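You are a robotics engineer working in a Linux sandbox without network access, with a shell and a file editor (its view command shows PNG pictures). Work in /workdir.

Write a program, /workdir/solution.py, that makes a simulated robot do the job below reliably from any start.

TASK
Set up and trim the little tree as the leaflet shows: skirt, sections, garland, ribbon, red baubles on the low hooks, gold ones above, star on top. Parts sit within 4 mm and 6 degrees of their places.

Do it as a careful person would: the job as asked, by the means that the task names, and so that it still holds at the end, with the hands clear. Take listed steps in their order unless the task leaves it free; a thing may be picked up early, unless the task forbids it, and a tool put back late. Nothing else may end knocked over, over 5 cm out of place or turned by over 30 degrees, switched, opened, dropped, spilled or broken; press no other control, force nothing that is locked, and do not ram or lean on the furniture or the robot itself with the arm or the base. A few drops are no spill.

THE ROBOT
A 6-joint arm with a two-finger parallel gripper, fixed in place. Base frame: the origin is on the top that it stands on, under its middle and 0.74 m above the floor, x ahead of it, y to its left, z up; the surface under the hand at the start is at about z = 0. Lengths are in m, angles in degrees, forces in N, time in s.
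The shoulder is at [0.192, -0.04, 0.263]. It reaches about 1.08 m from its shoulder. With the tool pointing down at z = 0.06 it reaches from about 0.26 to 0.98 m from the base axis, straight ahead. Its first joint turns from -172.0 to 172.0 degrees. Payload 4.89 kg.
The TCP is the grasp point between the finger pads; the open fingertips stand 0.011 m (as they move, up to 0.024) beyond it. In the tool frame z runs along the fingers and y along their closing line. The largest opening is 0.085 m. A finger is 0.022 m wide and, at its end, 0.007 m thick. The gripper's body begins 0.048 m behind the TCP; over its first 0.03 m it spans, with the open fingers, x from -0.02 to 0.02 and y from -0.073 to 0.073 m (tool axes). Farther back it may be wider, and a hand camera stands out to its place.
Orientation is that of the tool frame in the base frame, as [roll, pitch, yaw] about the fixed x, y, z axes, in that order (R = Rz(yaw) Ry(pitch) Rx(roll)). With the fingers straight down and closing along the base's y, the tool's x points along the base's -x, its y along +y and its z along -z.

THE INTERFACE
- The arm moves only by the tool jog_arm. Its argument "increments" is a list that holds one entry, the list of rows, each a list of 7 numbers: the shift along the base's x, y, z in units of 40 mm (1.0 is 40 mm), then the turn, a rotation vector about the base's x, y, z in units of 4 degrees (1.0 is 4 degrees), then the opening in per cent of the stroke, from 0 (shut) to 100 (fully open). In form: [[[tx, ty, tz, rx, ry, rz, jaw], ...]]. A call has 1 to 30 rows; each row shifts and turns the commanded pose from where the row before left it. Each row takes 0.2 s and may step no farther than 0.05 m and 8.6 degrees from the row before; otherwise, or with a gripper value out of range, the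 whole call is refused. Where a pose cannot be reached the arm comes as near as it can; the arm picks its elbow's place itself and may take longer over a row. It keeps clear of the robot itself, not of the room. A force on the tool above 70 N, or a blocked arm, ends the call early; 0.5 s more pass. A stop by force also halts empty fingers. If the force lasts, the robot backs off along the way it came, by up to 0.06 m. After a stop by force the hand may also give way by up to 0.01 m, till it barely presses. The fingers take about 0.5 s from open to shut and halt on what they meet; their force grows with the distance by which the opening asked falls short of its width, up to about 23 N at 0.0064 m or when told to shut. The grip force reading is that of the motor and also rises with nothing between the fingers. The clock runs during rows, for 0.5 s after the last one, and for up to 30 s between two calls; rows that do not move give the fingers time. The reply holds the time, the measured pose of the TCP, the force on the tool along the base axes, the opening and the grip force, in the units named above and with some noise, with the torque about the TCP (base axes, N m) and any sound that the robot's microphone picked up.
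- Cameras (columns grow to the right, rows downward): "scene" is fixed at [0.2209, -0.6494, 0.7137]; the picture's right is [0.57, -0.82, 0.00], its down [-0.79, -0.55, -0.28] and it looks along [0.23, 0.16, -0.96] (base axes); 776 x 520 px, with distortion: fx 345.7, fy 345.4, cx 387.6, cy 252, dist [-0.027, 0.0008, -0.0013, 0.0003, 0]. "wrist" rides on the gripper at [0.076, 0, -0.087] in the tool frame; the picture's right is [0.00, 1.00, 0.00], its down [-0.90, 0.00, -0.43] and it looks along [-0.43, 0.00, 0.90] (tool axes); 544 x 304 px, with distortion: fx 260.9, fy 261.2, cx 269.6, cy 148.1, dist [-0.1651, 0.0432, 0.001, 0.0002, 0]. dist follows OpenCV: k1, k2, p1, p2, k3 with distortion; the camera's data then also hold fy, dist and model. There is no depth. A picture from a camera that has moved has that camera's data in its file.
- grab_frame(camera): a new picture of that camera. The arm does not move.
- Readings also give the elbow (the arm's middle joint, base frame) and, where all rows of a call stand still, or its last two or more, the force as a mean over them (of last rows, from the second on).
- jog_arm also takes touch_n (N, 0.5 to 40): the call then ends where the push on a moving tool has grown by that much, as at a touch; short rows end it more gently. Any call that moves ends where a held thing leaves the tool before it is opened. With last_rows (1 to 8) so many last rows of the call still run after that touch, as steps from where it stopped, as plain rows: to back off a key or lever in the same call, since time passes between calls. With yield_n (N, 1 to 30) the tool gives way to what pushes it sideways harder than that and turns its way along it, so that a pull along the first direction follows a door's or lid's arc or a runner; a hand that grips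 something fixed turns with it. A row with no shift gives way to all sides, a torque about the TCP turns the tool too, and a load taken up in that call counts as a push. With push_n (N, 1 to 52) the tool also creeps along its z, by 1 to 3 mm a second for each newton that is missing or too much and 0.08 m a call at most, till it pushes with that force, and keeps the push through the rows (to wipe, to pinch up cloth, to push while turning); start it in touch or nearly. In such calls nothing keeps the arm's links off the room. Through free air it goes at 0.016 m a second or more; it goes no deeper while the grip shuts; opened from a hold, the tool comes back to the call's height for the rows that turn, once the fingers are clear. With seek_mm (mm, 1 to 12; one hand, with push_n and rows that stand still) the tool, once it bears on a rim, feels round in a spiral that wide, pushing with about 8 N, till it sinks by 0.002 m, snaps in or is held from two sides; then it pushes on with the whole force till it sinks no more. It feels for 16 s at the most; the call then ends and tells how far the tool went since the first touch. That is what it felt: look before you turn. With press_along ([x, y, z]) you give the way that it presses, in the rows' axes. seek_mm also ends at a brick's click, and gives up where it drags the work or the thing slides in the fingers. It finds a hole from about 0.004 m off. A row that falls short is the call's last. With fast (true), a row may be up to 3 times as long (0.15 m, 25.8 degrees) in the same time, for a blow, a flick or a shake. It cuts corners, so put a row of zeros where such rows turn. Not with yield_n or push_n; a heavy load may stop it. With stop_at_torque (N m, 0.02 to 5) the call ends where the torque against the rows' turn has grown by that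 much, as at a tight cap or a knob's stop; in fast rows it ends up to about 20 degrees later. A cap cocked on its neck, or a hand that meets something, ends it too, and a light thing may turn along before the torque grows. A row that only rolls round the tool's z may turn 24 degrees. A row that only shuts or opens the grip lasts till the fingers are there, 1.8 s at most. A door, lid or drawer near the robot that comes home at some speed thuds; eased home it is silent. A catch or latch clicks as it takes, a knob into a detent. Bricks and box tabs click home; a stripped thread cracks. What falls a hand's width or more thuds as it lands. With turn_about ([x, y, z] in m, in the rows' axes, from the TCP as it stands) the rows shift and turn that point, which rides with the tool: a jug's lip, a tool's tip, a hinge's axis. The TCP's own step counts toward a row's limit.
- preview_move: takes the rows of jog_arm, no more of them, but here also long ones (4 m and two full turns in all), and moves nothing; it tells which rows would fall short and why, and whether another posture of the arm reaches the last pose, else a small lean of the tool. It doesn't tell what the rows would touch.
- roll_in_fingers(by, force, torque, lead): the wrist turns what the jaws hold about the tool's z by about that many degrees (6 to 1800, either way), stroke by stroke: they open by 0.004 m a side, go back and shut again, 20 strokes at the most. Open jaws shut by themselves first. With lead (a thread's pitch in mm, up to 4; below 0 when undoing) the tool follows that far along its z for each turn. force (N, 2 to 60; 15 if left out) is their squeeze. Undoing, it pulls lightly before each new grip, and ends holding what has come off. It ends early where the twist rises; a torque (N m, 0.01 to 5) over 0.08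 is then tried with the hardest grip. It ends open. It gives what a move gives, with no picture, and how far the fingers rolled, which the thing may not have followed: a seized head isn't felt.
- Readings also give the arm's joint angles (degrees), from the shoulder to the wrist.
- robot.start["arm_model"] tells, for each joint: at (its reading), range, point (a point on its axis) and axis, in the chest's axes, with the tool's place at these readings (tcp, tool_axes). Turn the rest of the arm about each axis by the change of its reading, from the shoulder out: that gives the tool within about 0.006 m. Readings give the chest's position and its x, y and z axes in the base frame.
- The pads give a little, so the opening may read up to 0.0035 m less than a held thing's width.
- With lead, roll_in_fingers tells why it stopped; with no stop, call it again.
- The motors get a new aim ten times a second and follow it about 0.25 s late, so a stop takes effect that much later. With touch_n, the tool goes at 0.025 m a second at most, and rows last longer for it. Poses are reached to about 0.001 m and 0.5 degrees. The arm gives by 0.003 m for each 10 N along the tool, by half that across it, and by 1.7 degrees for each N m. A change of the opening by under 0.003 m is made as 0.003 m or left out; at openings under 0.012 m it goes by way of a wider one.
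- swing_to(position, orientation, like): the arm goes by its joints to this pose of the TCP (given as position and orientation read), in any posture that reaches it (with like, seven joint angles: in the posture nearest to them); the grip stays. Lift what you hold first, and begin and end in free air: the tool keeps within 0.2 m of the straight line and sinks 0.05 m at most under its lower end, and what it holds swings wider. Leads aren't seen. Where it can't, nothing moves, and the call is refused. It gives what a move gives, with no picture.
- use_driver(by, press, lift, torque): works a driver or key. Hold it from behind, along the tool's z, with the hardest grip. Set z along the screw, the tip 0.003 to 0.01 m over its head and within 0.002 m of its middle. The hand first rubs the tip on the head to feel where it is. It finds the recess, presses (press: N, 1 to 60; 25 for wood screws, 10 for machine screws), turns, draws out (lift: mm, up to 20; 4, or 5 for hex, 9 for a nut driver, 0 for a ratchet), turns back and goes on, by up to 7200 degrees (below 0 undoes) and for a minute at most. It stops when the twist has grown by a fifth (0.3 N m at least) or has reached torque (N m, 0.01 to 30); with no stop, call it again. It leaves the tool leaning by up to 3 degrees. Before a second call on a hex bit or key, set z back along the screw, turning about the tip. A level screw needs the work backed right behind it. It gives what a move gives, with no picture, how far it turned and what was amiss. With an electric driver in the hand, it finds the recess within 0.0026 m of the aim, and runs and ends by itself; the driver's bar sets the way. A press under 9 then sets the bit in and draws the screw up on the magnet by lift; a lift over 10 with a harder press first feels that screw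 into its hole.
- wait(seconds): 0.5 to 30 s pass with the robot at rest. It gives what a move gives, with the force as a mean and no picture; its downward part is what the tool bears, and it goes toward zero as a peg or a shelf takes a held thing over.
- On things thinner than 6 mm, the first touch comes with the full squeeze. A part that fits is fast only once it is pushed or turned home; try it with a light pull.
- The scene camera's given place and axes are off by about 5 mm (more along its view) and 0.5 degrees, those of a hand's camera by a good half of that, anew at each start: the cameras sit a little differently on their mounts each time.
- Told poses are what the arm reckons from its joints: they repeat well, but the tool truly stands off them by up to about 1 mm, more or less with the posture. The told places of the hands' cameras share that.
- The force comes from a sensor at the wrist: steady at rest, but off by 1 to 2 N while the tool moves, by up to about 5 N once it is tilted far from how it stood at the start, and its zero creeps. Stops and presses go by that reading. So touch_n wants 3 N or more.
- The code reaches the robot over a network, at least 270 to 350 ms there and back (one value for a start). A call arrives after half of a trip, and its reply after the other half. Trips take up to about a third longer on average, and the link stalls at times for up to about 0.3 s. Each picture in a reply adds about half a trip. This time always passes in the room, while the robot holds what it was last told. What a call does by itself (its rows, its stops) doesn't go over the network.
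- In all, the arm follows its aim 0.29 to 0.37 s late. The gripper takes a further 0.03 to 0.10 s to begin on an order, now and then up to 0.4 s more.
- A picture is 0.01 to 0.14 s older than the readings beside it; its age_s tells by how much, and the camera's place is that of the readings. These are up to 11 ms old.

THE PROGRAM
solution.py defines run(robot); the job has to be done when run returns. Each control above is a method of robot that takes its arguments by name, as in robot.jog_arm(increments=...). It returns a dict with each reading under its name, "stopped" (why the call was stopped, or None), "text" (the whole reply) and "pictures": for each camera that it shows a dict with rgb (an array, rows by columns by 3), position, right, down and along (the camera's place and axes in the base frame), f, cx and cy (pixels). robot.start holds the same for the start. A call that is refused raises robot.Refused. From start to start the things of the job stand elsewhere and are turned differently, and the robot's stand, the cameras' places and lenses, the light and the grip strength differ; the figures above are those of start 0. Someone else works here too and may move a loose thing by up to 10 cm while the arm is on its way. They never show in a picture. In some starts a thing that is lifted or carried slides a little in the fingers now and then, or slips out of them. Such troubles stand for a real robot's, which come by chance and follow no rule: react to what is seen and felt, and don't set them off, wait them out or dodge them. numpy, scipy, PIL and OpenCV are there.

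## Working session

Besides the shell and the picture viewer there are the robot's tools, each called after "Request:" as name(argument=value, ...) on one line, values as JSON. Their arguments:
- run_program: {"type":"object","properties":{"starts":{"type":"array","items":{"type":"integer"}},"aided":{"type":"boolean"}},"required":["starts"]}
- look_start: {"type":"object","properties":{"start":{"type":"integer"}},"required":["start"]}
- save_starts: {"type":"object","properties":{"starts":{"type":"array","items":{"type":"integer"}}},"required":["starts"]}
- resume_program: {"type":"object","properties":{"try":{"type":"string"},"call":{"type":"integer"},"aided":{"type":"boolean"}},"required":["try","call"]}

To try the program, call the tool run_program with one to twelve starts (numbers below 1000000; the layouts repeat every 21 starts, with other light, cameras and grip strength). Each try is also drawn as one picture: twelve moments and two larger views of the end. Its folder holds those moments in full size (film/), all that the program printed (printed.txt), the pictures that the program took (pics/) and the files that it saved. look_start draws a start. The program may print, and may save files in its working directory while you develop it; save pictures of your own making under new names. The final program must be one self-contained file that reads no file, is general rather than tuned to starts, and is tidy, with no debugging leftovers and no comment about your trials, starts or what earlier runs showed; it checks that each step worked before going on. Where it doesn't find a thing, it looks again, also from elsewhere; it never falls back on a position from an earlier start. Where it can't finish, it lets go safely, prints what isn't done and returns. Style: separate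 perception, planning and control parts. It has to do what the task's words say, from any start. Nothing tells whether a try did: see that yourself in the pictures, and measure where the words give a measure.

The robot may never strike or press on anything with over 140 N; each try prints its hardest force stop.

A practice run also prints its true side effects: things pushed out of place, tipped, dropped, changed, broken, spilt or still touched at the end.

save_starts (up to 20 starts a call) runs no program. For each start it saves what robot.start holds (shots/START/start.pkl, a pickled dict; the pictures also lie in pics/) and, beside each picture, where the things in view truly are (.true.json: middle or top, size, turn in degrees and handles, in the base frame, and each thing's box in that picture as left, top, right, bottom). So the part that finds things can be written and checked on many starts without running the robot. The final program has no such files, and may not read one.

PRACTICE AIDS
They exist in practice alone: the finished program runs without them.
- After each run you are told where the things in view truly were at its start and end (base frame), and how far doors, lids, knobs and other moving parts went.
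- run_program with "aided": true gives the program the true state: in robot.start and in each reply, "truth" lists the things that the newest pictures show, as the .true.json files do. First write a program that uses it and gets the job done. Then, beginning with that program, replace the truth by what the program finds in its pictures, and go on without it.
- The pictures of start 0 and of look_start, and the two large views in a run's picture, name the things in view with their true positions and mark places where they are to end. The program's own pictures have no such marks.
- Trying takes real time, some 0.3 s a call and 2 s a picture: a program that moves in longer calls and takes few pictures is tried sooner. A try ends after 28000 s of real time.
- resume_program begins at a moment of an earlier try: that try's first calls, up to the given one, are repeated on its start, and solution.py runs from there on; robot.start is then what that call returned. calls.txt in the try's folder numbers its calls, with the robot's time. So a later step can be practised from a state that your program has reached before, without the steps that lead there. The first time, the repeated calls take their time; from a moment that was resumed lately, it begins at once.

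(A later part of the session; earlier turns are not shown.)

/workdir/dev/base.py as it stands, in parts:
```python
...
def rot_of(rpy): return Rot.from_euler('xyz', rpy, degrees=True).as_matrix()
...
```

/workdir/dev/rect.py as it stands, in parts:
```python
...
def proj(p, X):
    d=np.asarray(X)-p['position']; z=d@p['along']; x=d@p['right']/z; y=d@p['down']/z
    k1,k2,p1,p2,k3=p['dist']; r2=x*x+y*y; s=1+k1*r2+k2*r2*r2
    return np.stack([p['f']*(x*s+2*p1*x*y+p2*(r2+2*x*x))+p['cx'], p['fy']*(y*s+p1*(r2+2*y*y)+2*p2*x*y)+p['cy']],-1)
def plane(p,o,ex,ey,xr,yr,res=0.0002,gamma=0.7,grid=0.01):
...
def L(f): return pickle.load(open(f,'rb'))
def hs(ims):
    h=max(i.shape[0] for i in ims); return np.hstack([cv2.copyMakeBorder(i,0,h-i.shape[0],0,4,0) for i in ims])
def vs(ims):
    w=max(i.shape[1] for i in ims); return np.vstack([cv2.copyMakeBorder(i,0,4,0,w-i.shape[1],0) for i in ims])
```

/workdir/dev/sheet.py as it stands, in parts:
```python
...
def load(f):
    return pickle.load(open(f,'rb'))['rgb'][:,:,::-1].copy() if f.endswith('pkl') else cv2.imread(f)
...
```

Request:
run_program(starts=[0], aided=true)

```text
start 0: the program ran to its end; ended at 41 s after 27 calls; force stops 0; side effects: none; picture: runs/005_start0/film.png
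truly, at the start (base frame, m): little tree stand middle [0.369, -0.496, 0.047], turned 82.0 degrees; mini red bauble middle [0.247, -0.433, 0.034], turned 110.0 degrees; mini red bauble middle [0.231, -0.39, 0.034], turned 110.0 degrees; large tree section middle [0.298, -0.888, 0.047], turned 93.0 degrees; mini red bauble middle [0.216, -0.346, 0.034], turned 110.0 degrees; mini red bauble middle [0.2, -0.303, 0.034], turned 110.0 degrees; small tree section middle [0.47, -0.042, 0.05], turned 102.0 degrees; mini gold bauble middle [0.204, -0.449, 0.034], turned 110.0 degrees; mini gold bauble middle [0.188, -0.405, 0.034], turned 110.0 degrees; wired bead garland middle [0.204, -0.636, 0.005], turned 84.0 degrees; mini gold bauble middle [0.172, -0.362, 0.034], turned 110.0 degrees; mini gold bauble middle [0.157, -0.319, 0.034], turned 110.0 degrees; middle tree section middle [0.419, -0.277, 0.044], turned 91.0 degrees; wired ribbon hoop middle [0.302, -0.06, 0.009], turned 53.0 degrees; star topper middle [0.161, -0.264, 0.049], turned 110.0 degrees; little tree skirt middle [0.388, -0.665, 0.022], turned 84.0 degrees
truly, at the end (base frame, m): little tree stand middle [0.369, -0.496, 0.047], turned 82.0 degrees; mini red bauble middle [0.247, -0.433, 0.034], turned 110.0 degrees; mini red bauble middle [0.231, -0.39, 0.034], turned 110.0 degrees; large tree section middle [0.298, -0.888, 0.047], turned 93.0 degrees; mini red bauble middle [0.216, -0.346, 0.034], turned 110.0 degrees; mini red bauble middle [0.2, -0.303, 0.034], turned 110.0 degrees; mini gold bauble middle [0.204, -0.449, 0.034], turned 110.0 degrees; mini gold bauble middle [0.188, -0.405, 0.034], turned 110.0 degrees; wired bead garland middle [0.204, -0.636, 0.005], turned 84.0 degrees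; mini gold bauble middle [0.172, -0.362, 0.034], turned 110.0 degrees; mini gold bauble middle [0.157, -0.319, 0.034], turned 110.0 degrees; middle tree section middle [0.419, -0.277, 0.044], turned 91.0 degrees; wired ribbon hoop middle [0.302, -0.06, 0.009], turned 53.0 degrees; star topper middle [0.161, -0.264, 0.049], turned 110.0 degrees; little tree skirt middle [0.388, -0.665, 0.022], turned 84.0 degrees; bauble holder middle [0.194, -0.354, 0.014], turned 110.0 degrees
 t 16.0 p [0.331, -0.7603, 0.3004] o [89.9, -75.0, 20.0] err [ 1.  -0.3  0.4] F [-2.0, 2.1, -1.1] M [-0.09, -0.08, 0.09] gap 0.0338 0.0 q [-84.3, 51.5, 0.0, 95.0, 236.6, 75.8, 165.0] None
 t 28.9 p [0.3003, -0.5495, 0.3004] o [180.0, 0.1, 110.1] err [0.3 0.5 0.4] F [0.6, 0.1, 0.6] M [-0.03, 0.07, -0.02] gap 0.0853 0.1 q [-79.3, 15.6, 0.0, 93.8, 109.5, 90.0, -9.4] None
 t 31.9 p [0.3003, -0.5495, 0.3004] o [180.0, 0.1, 110.1] err [0.3 0.5 0.4] F [0.5, 0.0, 0.4] M [0.0, 0.05, -0.02] gap 0.059 0.2 q [-79.3, 15.6, 0.0, 93.8, 109.5, 90.0, -9.4] None
 t 34.9 p [0.3003, -0.5495, 0.3004] o [180.0, 0.1, 110.1] err [0.3 0.5 0.4] F [0.3, 0.4, 0.4] M [-0.06, 0.03, -0.01] gap 0.0346 0.1 q [-79.3, 15.6, 0.0, 93.8, 109.5, 90.0, -9.4] None
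 t 37.9 p [0.3003, -0.5495, 0.3004] o [180.0, 0.1, 110.1] err [0.3 0.5 0.4] F [0.7, -0.1, 0.5] M [0.01, 0.08, -0.01] gap 0.0173 0.1 q [-79.3, 15.6, 0.0, 93.8, 109.5, 90.0, -9.4] None
 t 40.9 p [0.3003, -0.5495, 0.3004] o [180.0, 0.1, 110.1] err [0.3 0.5 0.4] F [0.5, -0.1, 0.4] M [0.01, 0.05, -0.01] gap 0.0 16.9 q [-79.3, 15.6, 0.0, 93.8, 109.5, 90.0, -9.4] None
```

```bash
cd /workdir; python3 - <<'EOF'
import sys; sys.path.insert(0,'dev')
from rect import *
from base import rot_of
d='runs/005_start0/'
ims=[]
for n in ('h0','h1','h2'):
    p=L(d+n+'.pkl'); R=rot_of(p['ori']); ax=0 if n=='h1' else 1
    ims.append(plane(p,p['tcp'],R[:,ax],R[:,2],(-0.13,0.13),(-0.3,0.04),res=0.0005,gamma=0.55,grid=0.02))
cv2.imwrite('view/a.png',hs(ims))
EOF
python3 dev/sheet.py runs/005_start0/f{100,70,40,20,0}.pkl -o view/b.png -s 1 -c 3 -g 0.7
```

```text
(no output)
```

View /workdir/view/a.png

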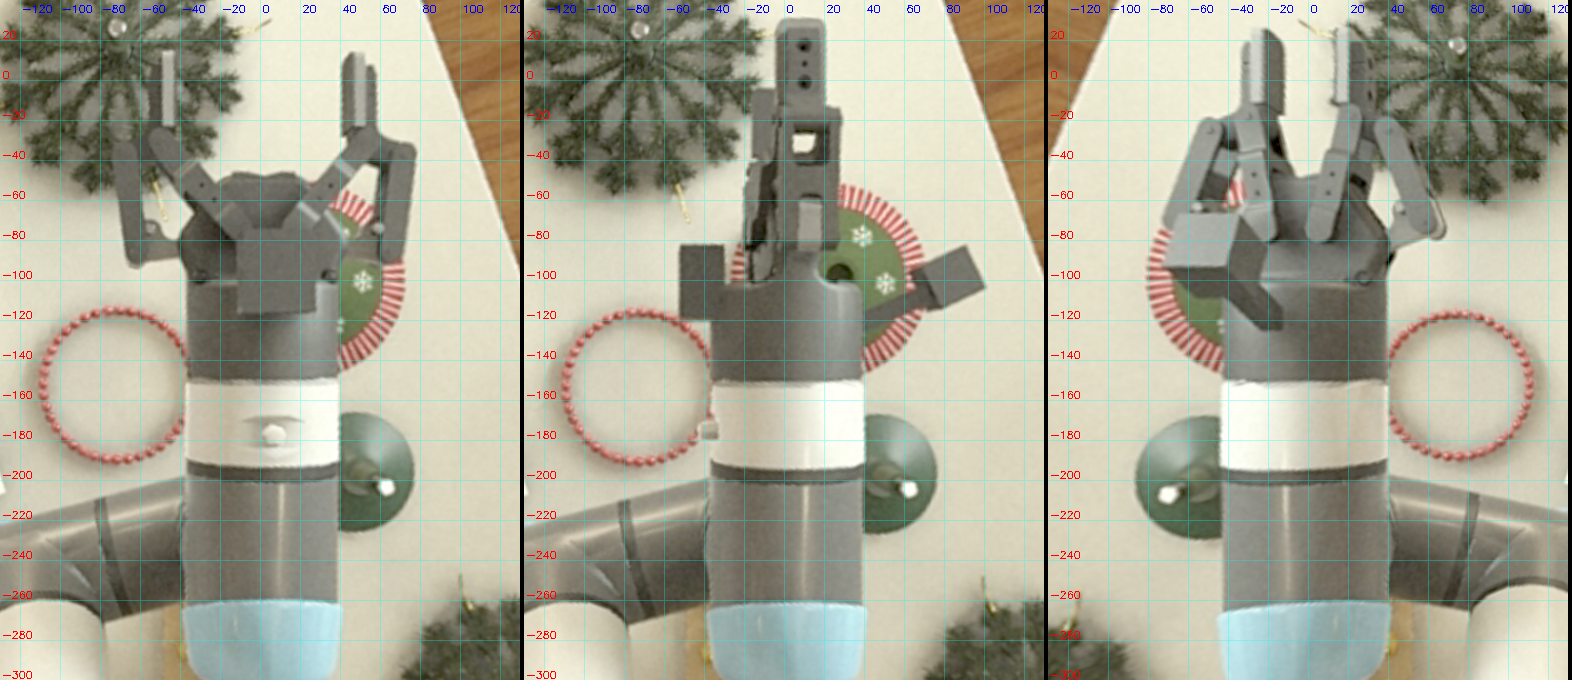

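View /workdir/view/b.png

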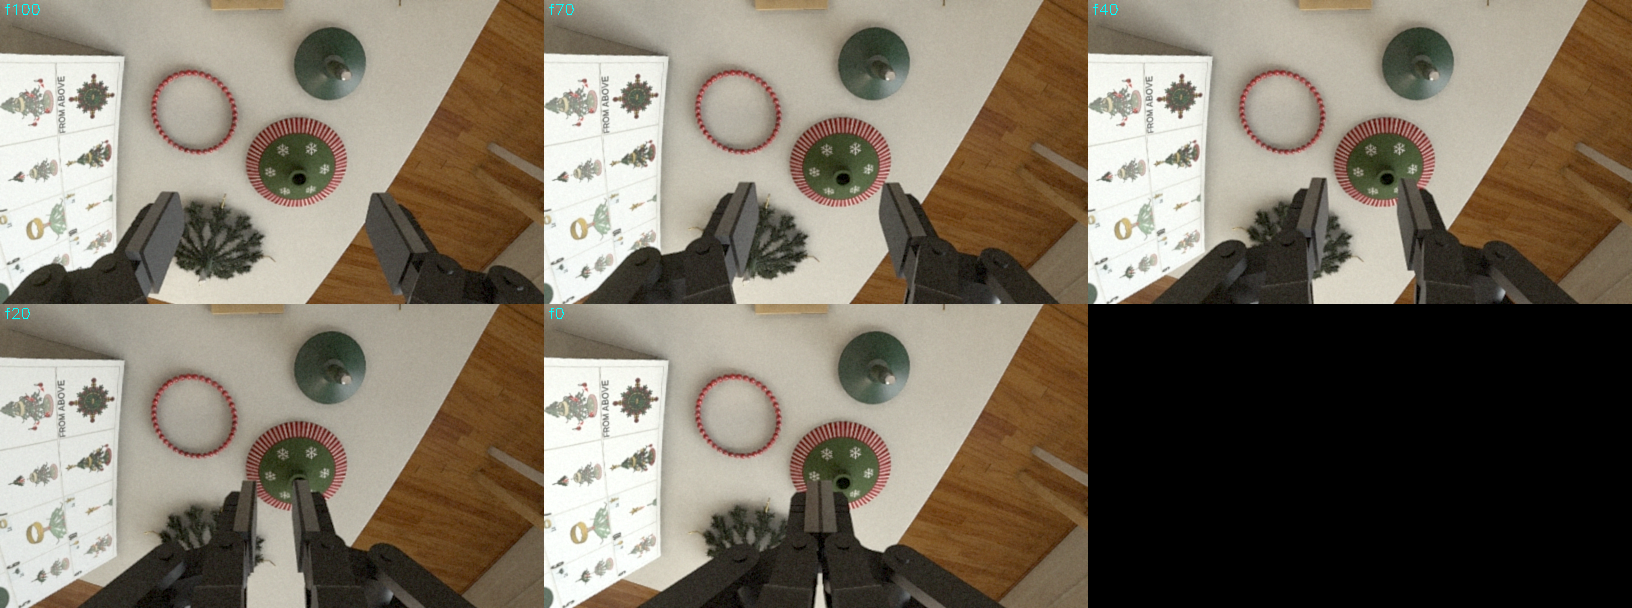

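```bash
cd /workdir; python3 - <<'EOF'
import sys; sys.path.insert(0,'dev')
from rect import *
import json
e='runs/003_start0/'; d='runs/004_start0/'
X,Y=[1,0,0],[0,1,0]
ims=[plane(L(e+'ribbon_a.pkl'),[0.302,-0.06,0.018],X,Y,(-0.06,0.06),(-0.06,0.06),res=0.0003),
plane(L(e+'garland_a.pkl'),[0.204,-0.636,0.005],X,Y,(-0.08,0.08),(-0.08,0.08),res=0.0004),
plane(L(e+'small_a.pkl'),[0.47,-0.042,0.01],X,Y,(-0.08,0.08),(-0.08,0.08),res=0.0004),
plane(L(e+'middle_a.pkl'),[0.419,-0.277,0.01],X,Y,(-0.12,0.12),(-0.12,0.12),res=0.0006,grid=0.02)]
c,s=np.cos(np.radians(110)),np.sin(np.radians(110))
p=pickle.load(open('shots/5/start.pkl','rb'))['pictures']['scene']
r2=[plane(L(e+'red_a.pkl'),[0.194,-0.354,0.01],[c,s,0],[-s,c,0],(-0.14,0.14),(-0.08,0.08),res=0.0005),
plane(p,[0,0,0.0],X,Y,(-0.3,0.6),(-0.5,0.3),res=0.002,grid=0.05),plane(p,[0,0,0.1],X,Y,(-0.3,0.6),(-0.5,0.3),res=0.002,grid=0.05)]
cv2.imwrite('view/a.png',vs([hs(ims),hs(r2)]))
print([t for t in L(d+'red_2.pkl')['truth'] if 'holder' in t['name']])
EOF
```

```text
[]
```

View /workdir/view/a.png

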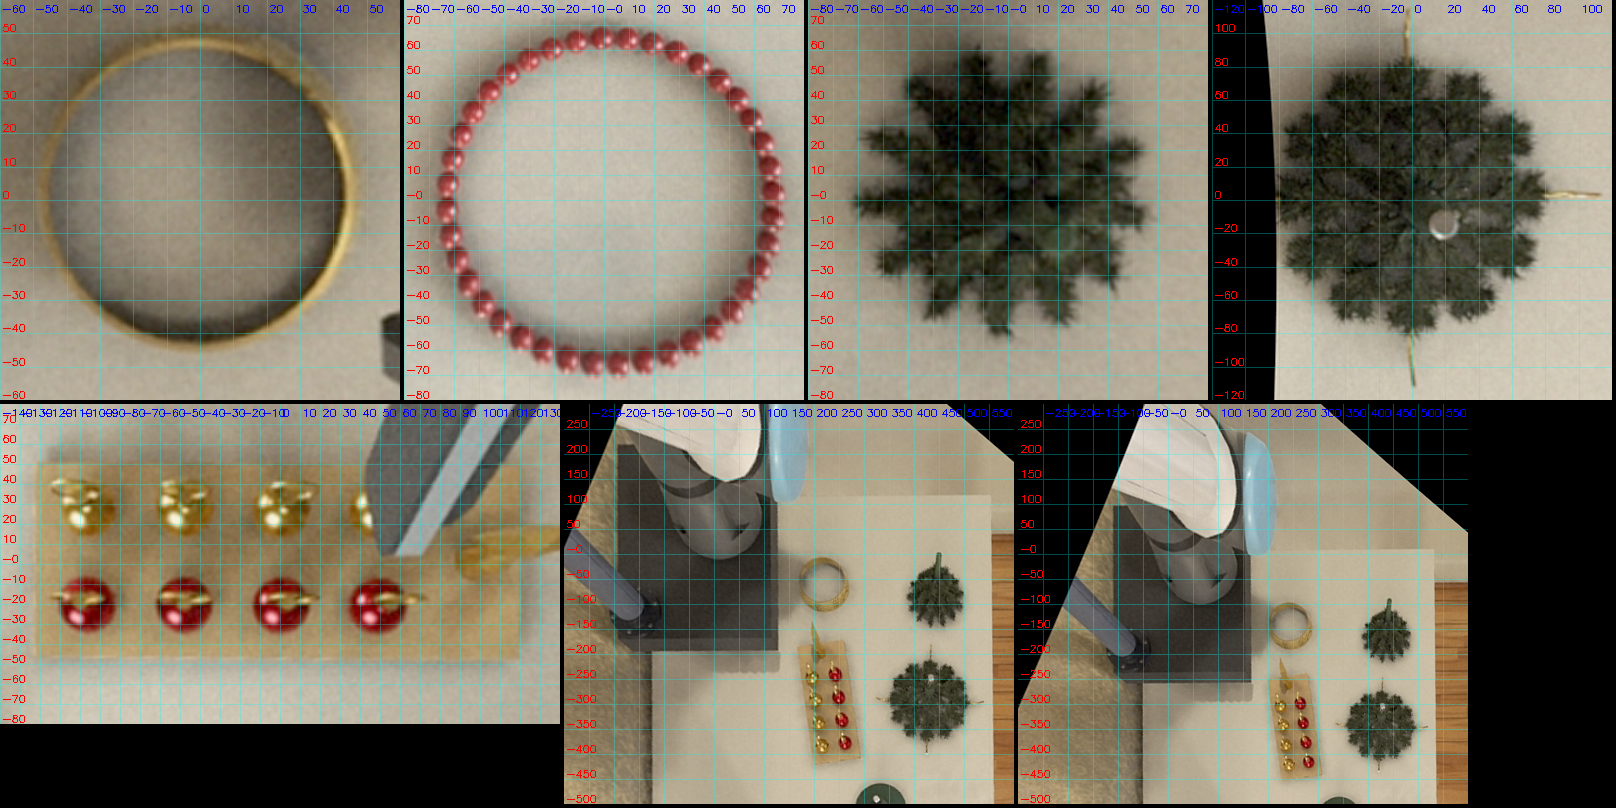

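```bash
cd /workdir; python3 - <<'EOF'
import sys; sys.path.insert(0,'dev')
from rect import *
np.set_printoptions(precision=3,suppress=True)
def ray(p,u,v):
    K=np.array([[p['f'],0,p['cx']],[0,p['fy'],p['cy']],[0,0,1]])
    x,y=cv2.undistortPoints(np.array([[[u,v]]],float),K,np.array(p['dist']))[0,0]
    d=p['right']*x+p['down']*y+p['along']; return d/np.linalg.norm(d)
def tri(obs):
    A=0;b=0
    for p,u,v in obs:
        d=ray(p,u,v); M=np.eye(3)-np.outer(d,d); A=A+M; b=b+M@p['position']
    return np.linalg.solve(A,b)
P=[pickle.load(open(f'shots/{i}/start.pkl','rb'))['pictures'] for i in range(20)]
print('plinth top corner',tri([(P[0]['scene'],185,252),(P[0]['wrist'],449,172)]))
ims=[]
for i in (2,5,8,13):
    p=P[i]['scene']; im=p['rgb'][:,:,::-1].copy(); im=(255*(im/255.)**0.6).astype(np.uint8)
    def line(a,b,c=(0,255,0)):
        X=np.linspace(a,b,20); X=X[(X-p['position'])@p['along']>0.1]
        if len(X)>1: cv2.polylines(im,[proj(p,X).round().astype(np.int32)],False,c,1)
    for z in (0,0.04):
        c=[[0.14,-0.21,z],[0.14,0.14,z],[-0.17,0.14,z],[-0.17,-0.21,z]]
        for k in range(4): line(c[k],c[(k+1)%4])
    line([-0.12,-0.16,0],[-0.12,-0.16,0.6],(0,0,255))
    ims.append(im)
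cv2.imwrite('view/a.png',vs([hs(ims[:2]),hs(ims[2:])]))
X,Y=[1,0,0],[0,1,0]
ims=[plane(P[i]['scene'],[0,0,0.0],X,Y,(-0.15,0.3),(-1.1,-0.4),res=0.0025,grid=0.05) for i in range(20)]
cv2.imwrite('view/b.png',vs([hs(ims[:10]),hs(ims[10:])]))
EOF
```

```text
plinth top corner [ 0.15  -0.222  0.101]
```

View /workdir/view/a.png

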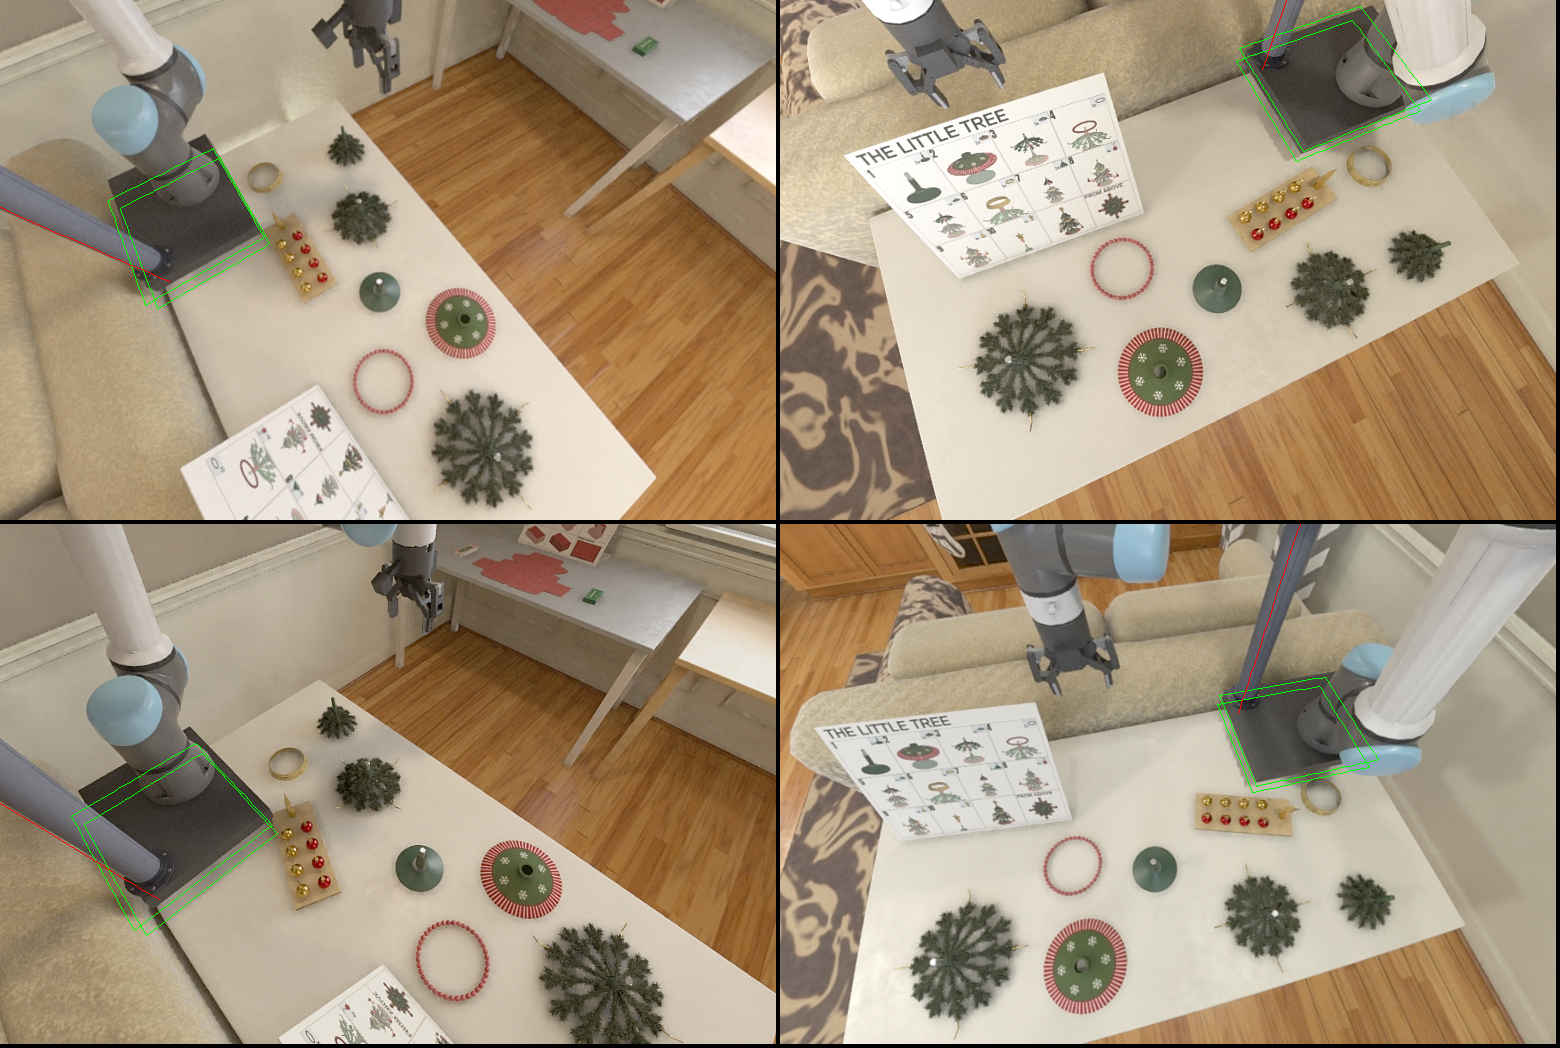

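View /workdir/view/b.png

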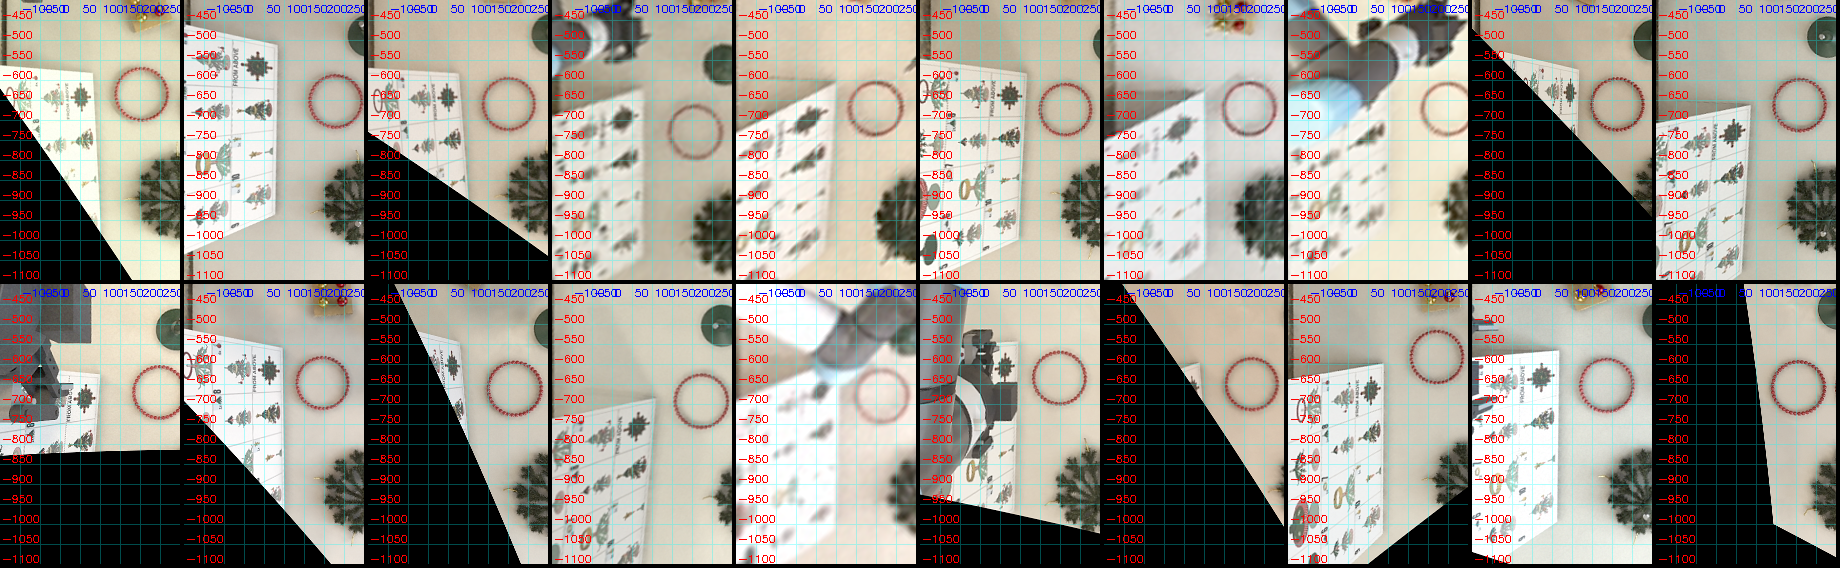

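```bash
cd /workdir; cat >> dev/rect.py <<'EOF'
def ray(p,u,v):
    K=np.array([[p['f'],0,p['cx']],[0,p['fy'],p['cy']],[0,0,1]])
    x,y=cv2.undistortPoints(np.array([[[u,v]]],float),K,np.array(p['dist']))[0,0]
    d=p['right']*x+p['down']*y+p['along']; return d/np.linalg.norm(d)
def tri(obs):
    A=0;b=0
    for p,u,v in obs:
        d=ray(p,u,v); M=np.eye(3)-np.outer(d,d); A=A+M; b=b+M@p['position']
    return np.linalg.solve(A,b)
EOF
python3 - <<'EOF'
import sys; sys.path.insert(0,'dev')
from rect import *
np.set_printoptions(precision=3,suppress=True)
P=[pickle.load(open(f'shots/{i}/start.pkl','rb'))['pictures'] for i in range(20)]
ims=[]
for p in (P[0]['wrist'],P[3]['wrist'],L('runs/003_start0/star_a.pkl'),P[9]['scene'],P[19]['scene'],P[12]['scene']):
    im=p['rgb'][:,:,::-1].copy(); im=(255*(im/255.)**0.6).astype(np.uint8)
    def line(a,b,c=(0,255,0)):
        X=np.linspace(a,b,20); d=X-p['position']; X=X[d@p['along']>0.55*np.linalg.norm(d,axis=1)]
        if len(X)>1: cv2.polylines(im,[proj(p,X).round().astype(np.int32)],False,c,1)
    for z,col in ((0,(255,0,0)),(0.1,(0,255,0))):
        c=[[0.15,-0.222,z],[0.15,0.1,z],[-0.13,0.1,z],[-0.13,-0.222,z]]
        for k in range(4): line(c[k],c[(k+1)%4],col)
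    line([-0.07,-0.17,0.1],[-0.07,-0.17,0.6],(0,0,255))
    ims.append(im)
cv2.imwrite('view/a.png',vs([hs(ims[:3]),hs([i[:,:540] for i in ims[3:]])]))
EOF
```

```text
(no output)
```

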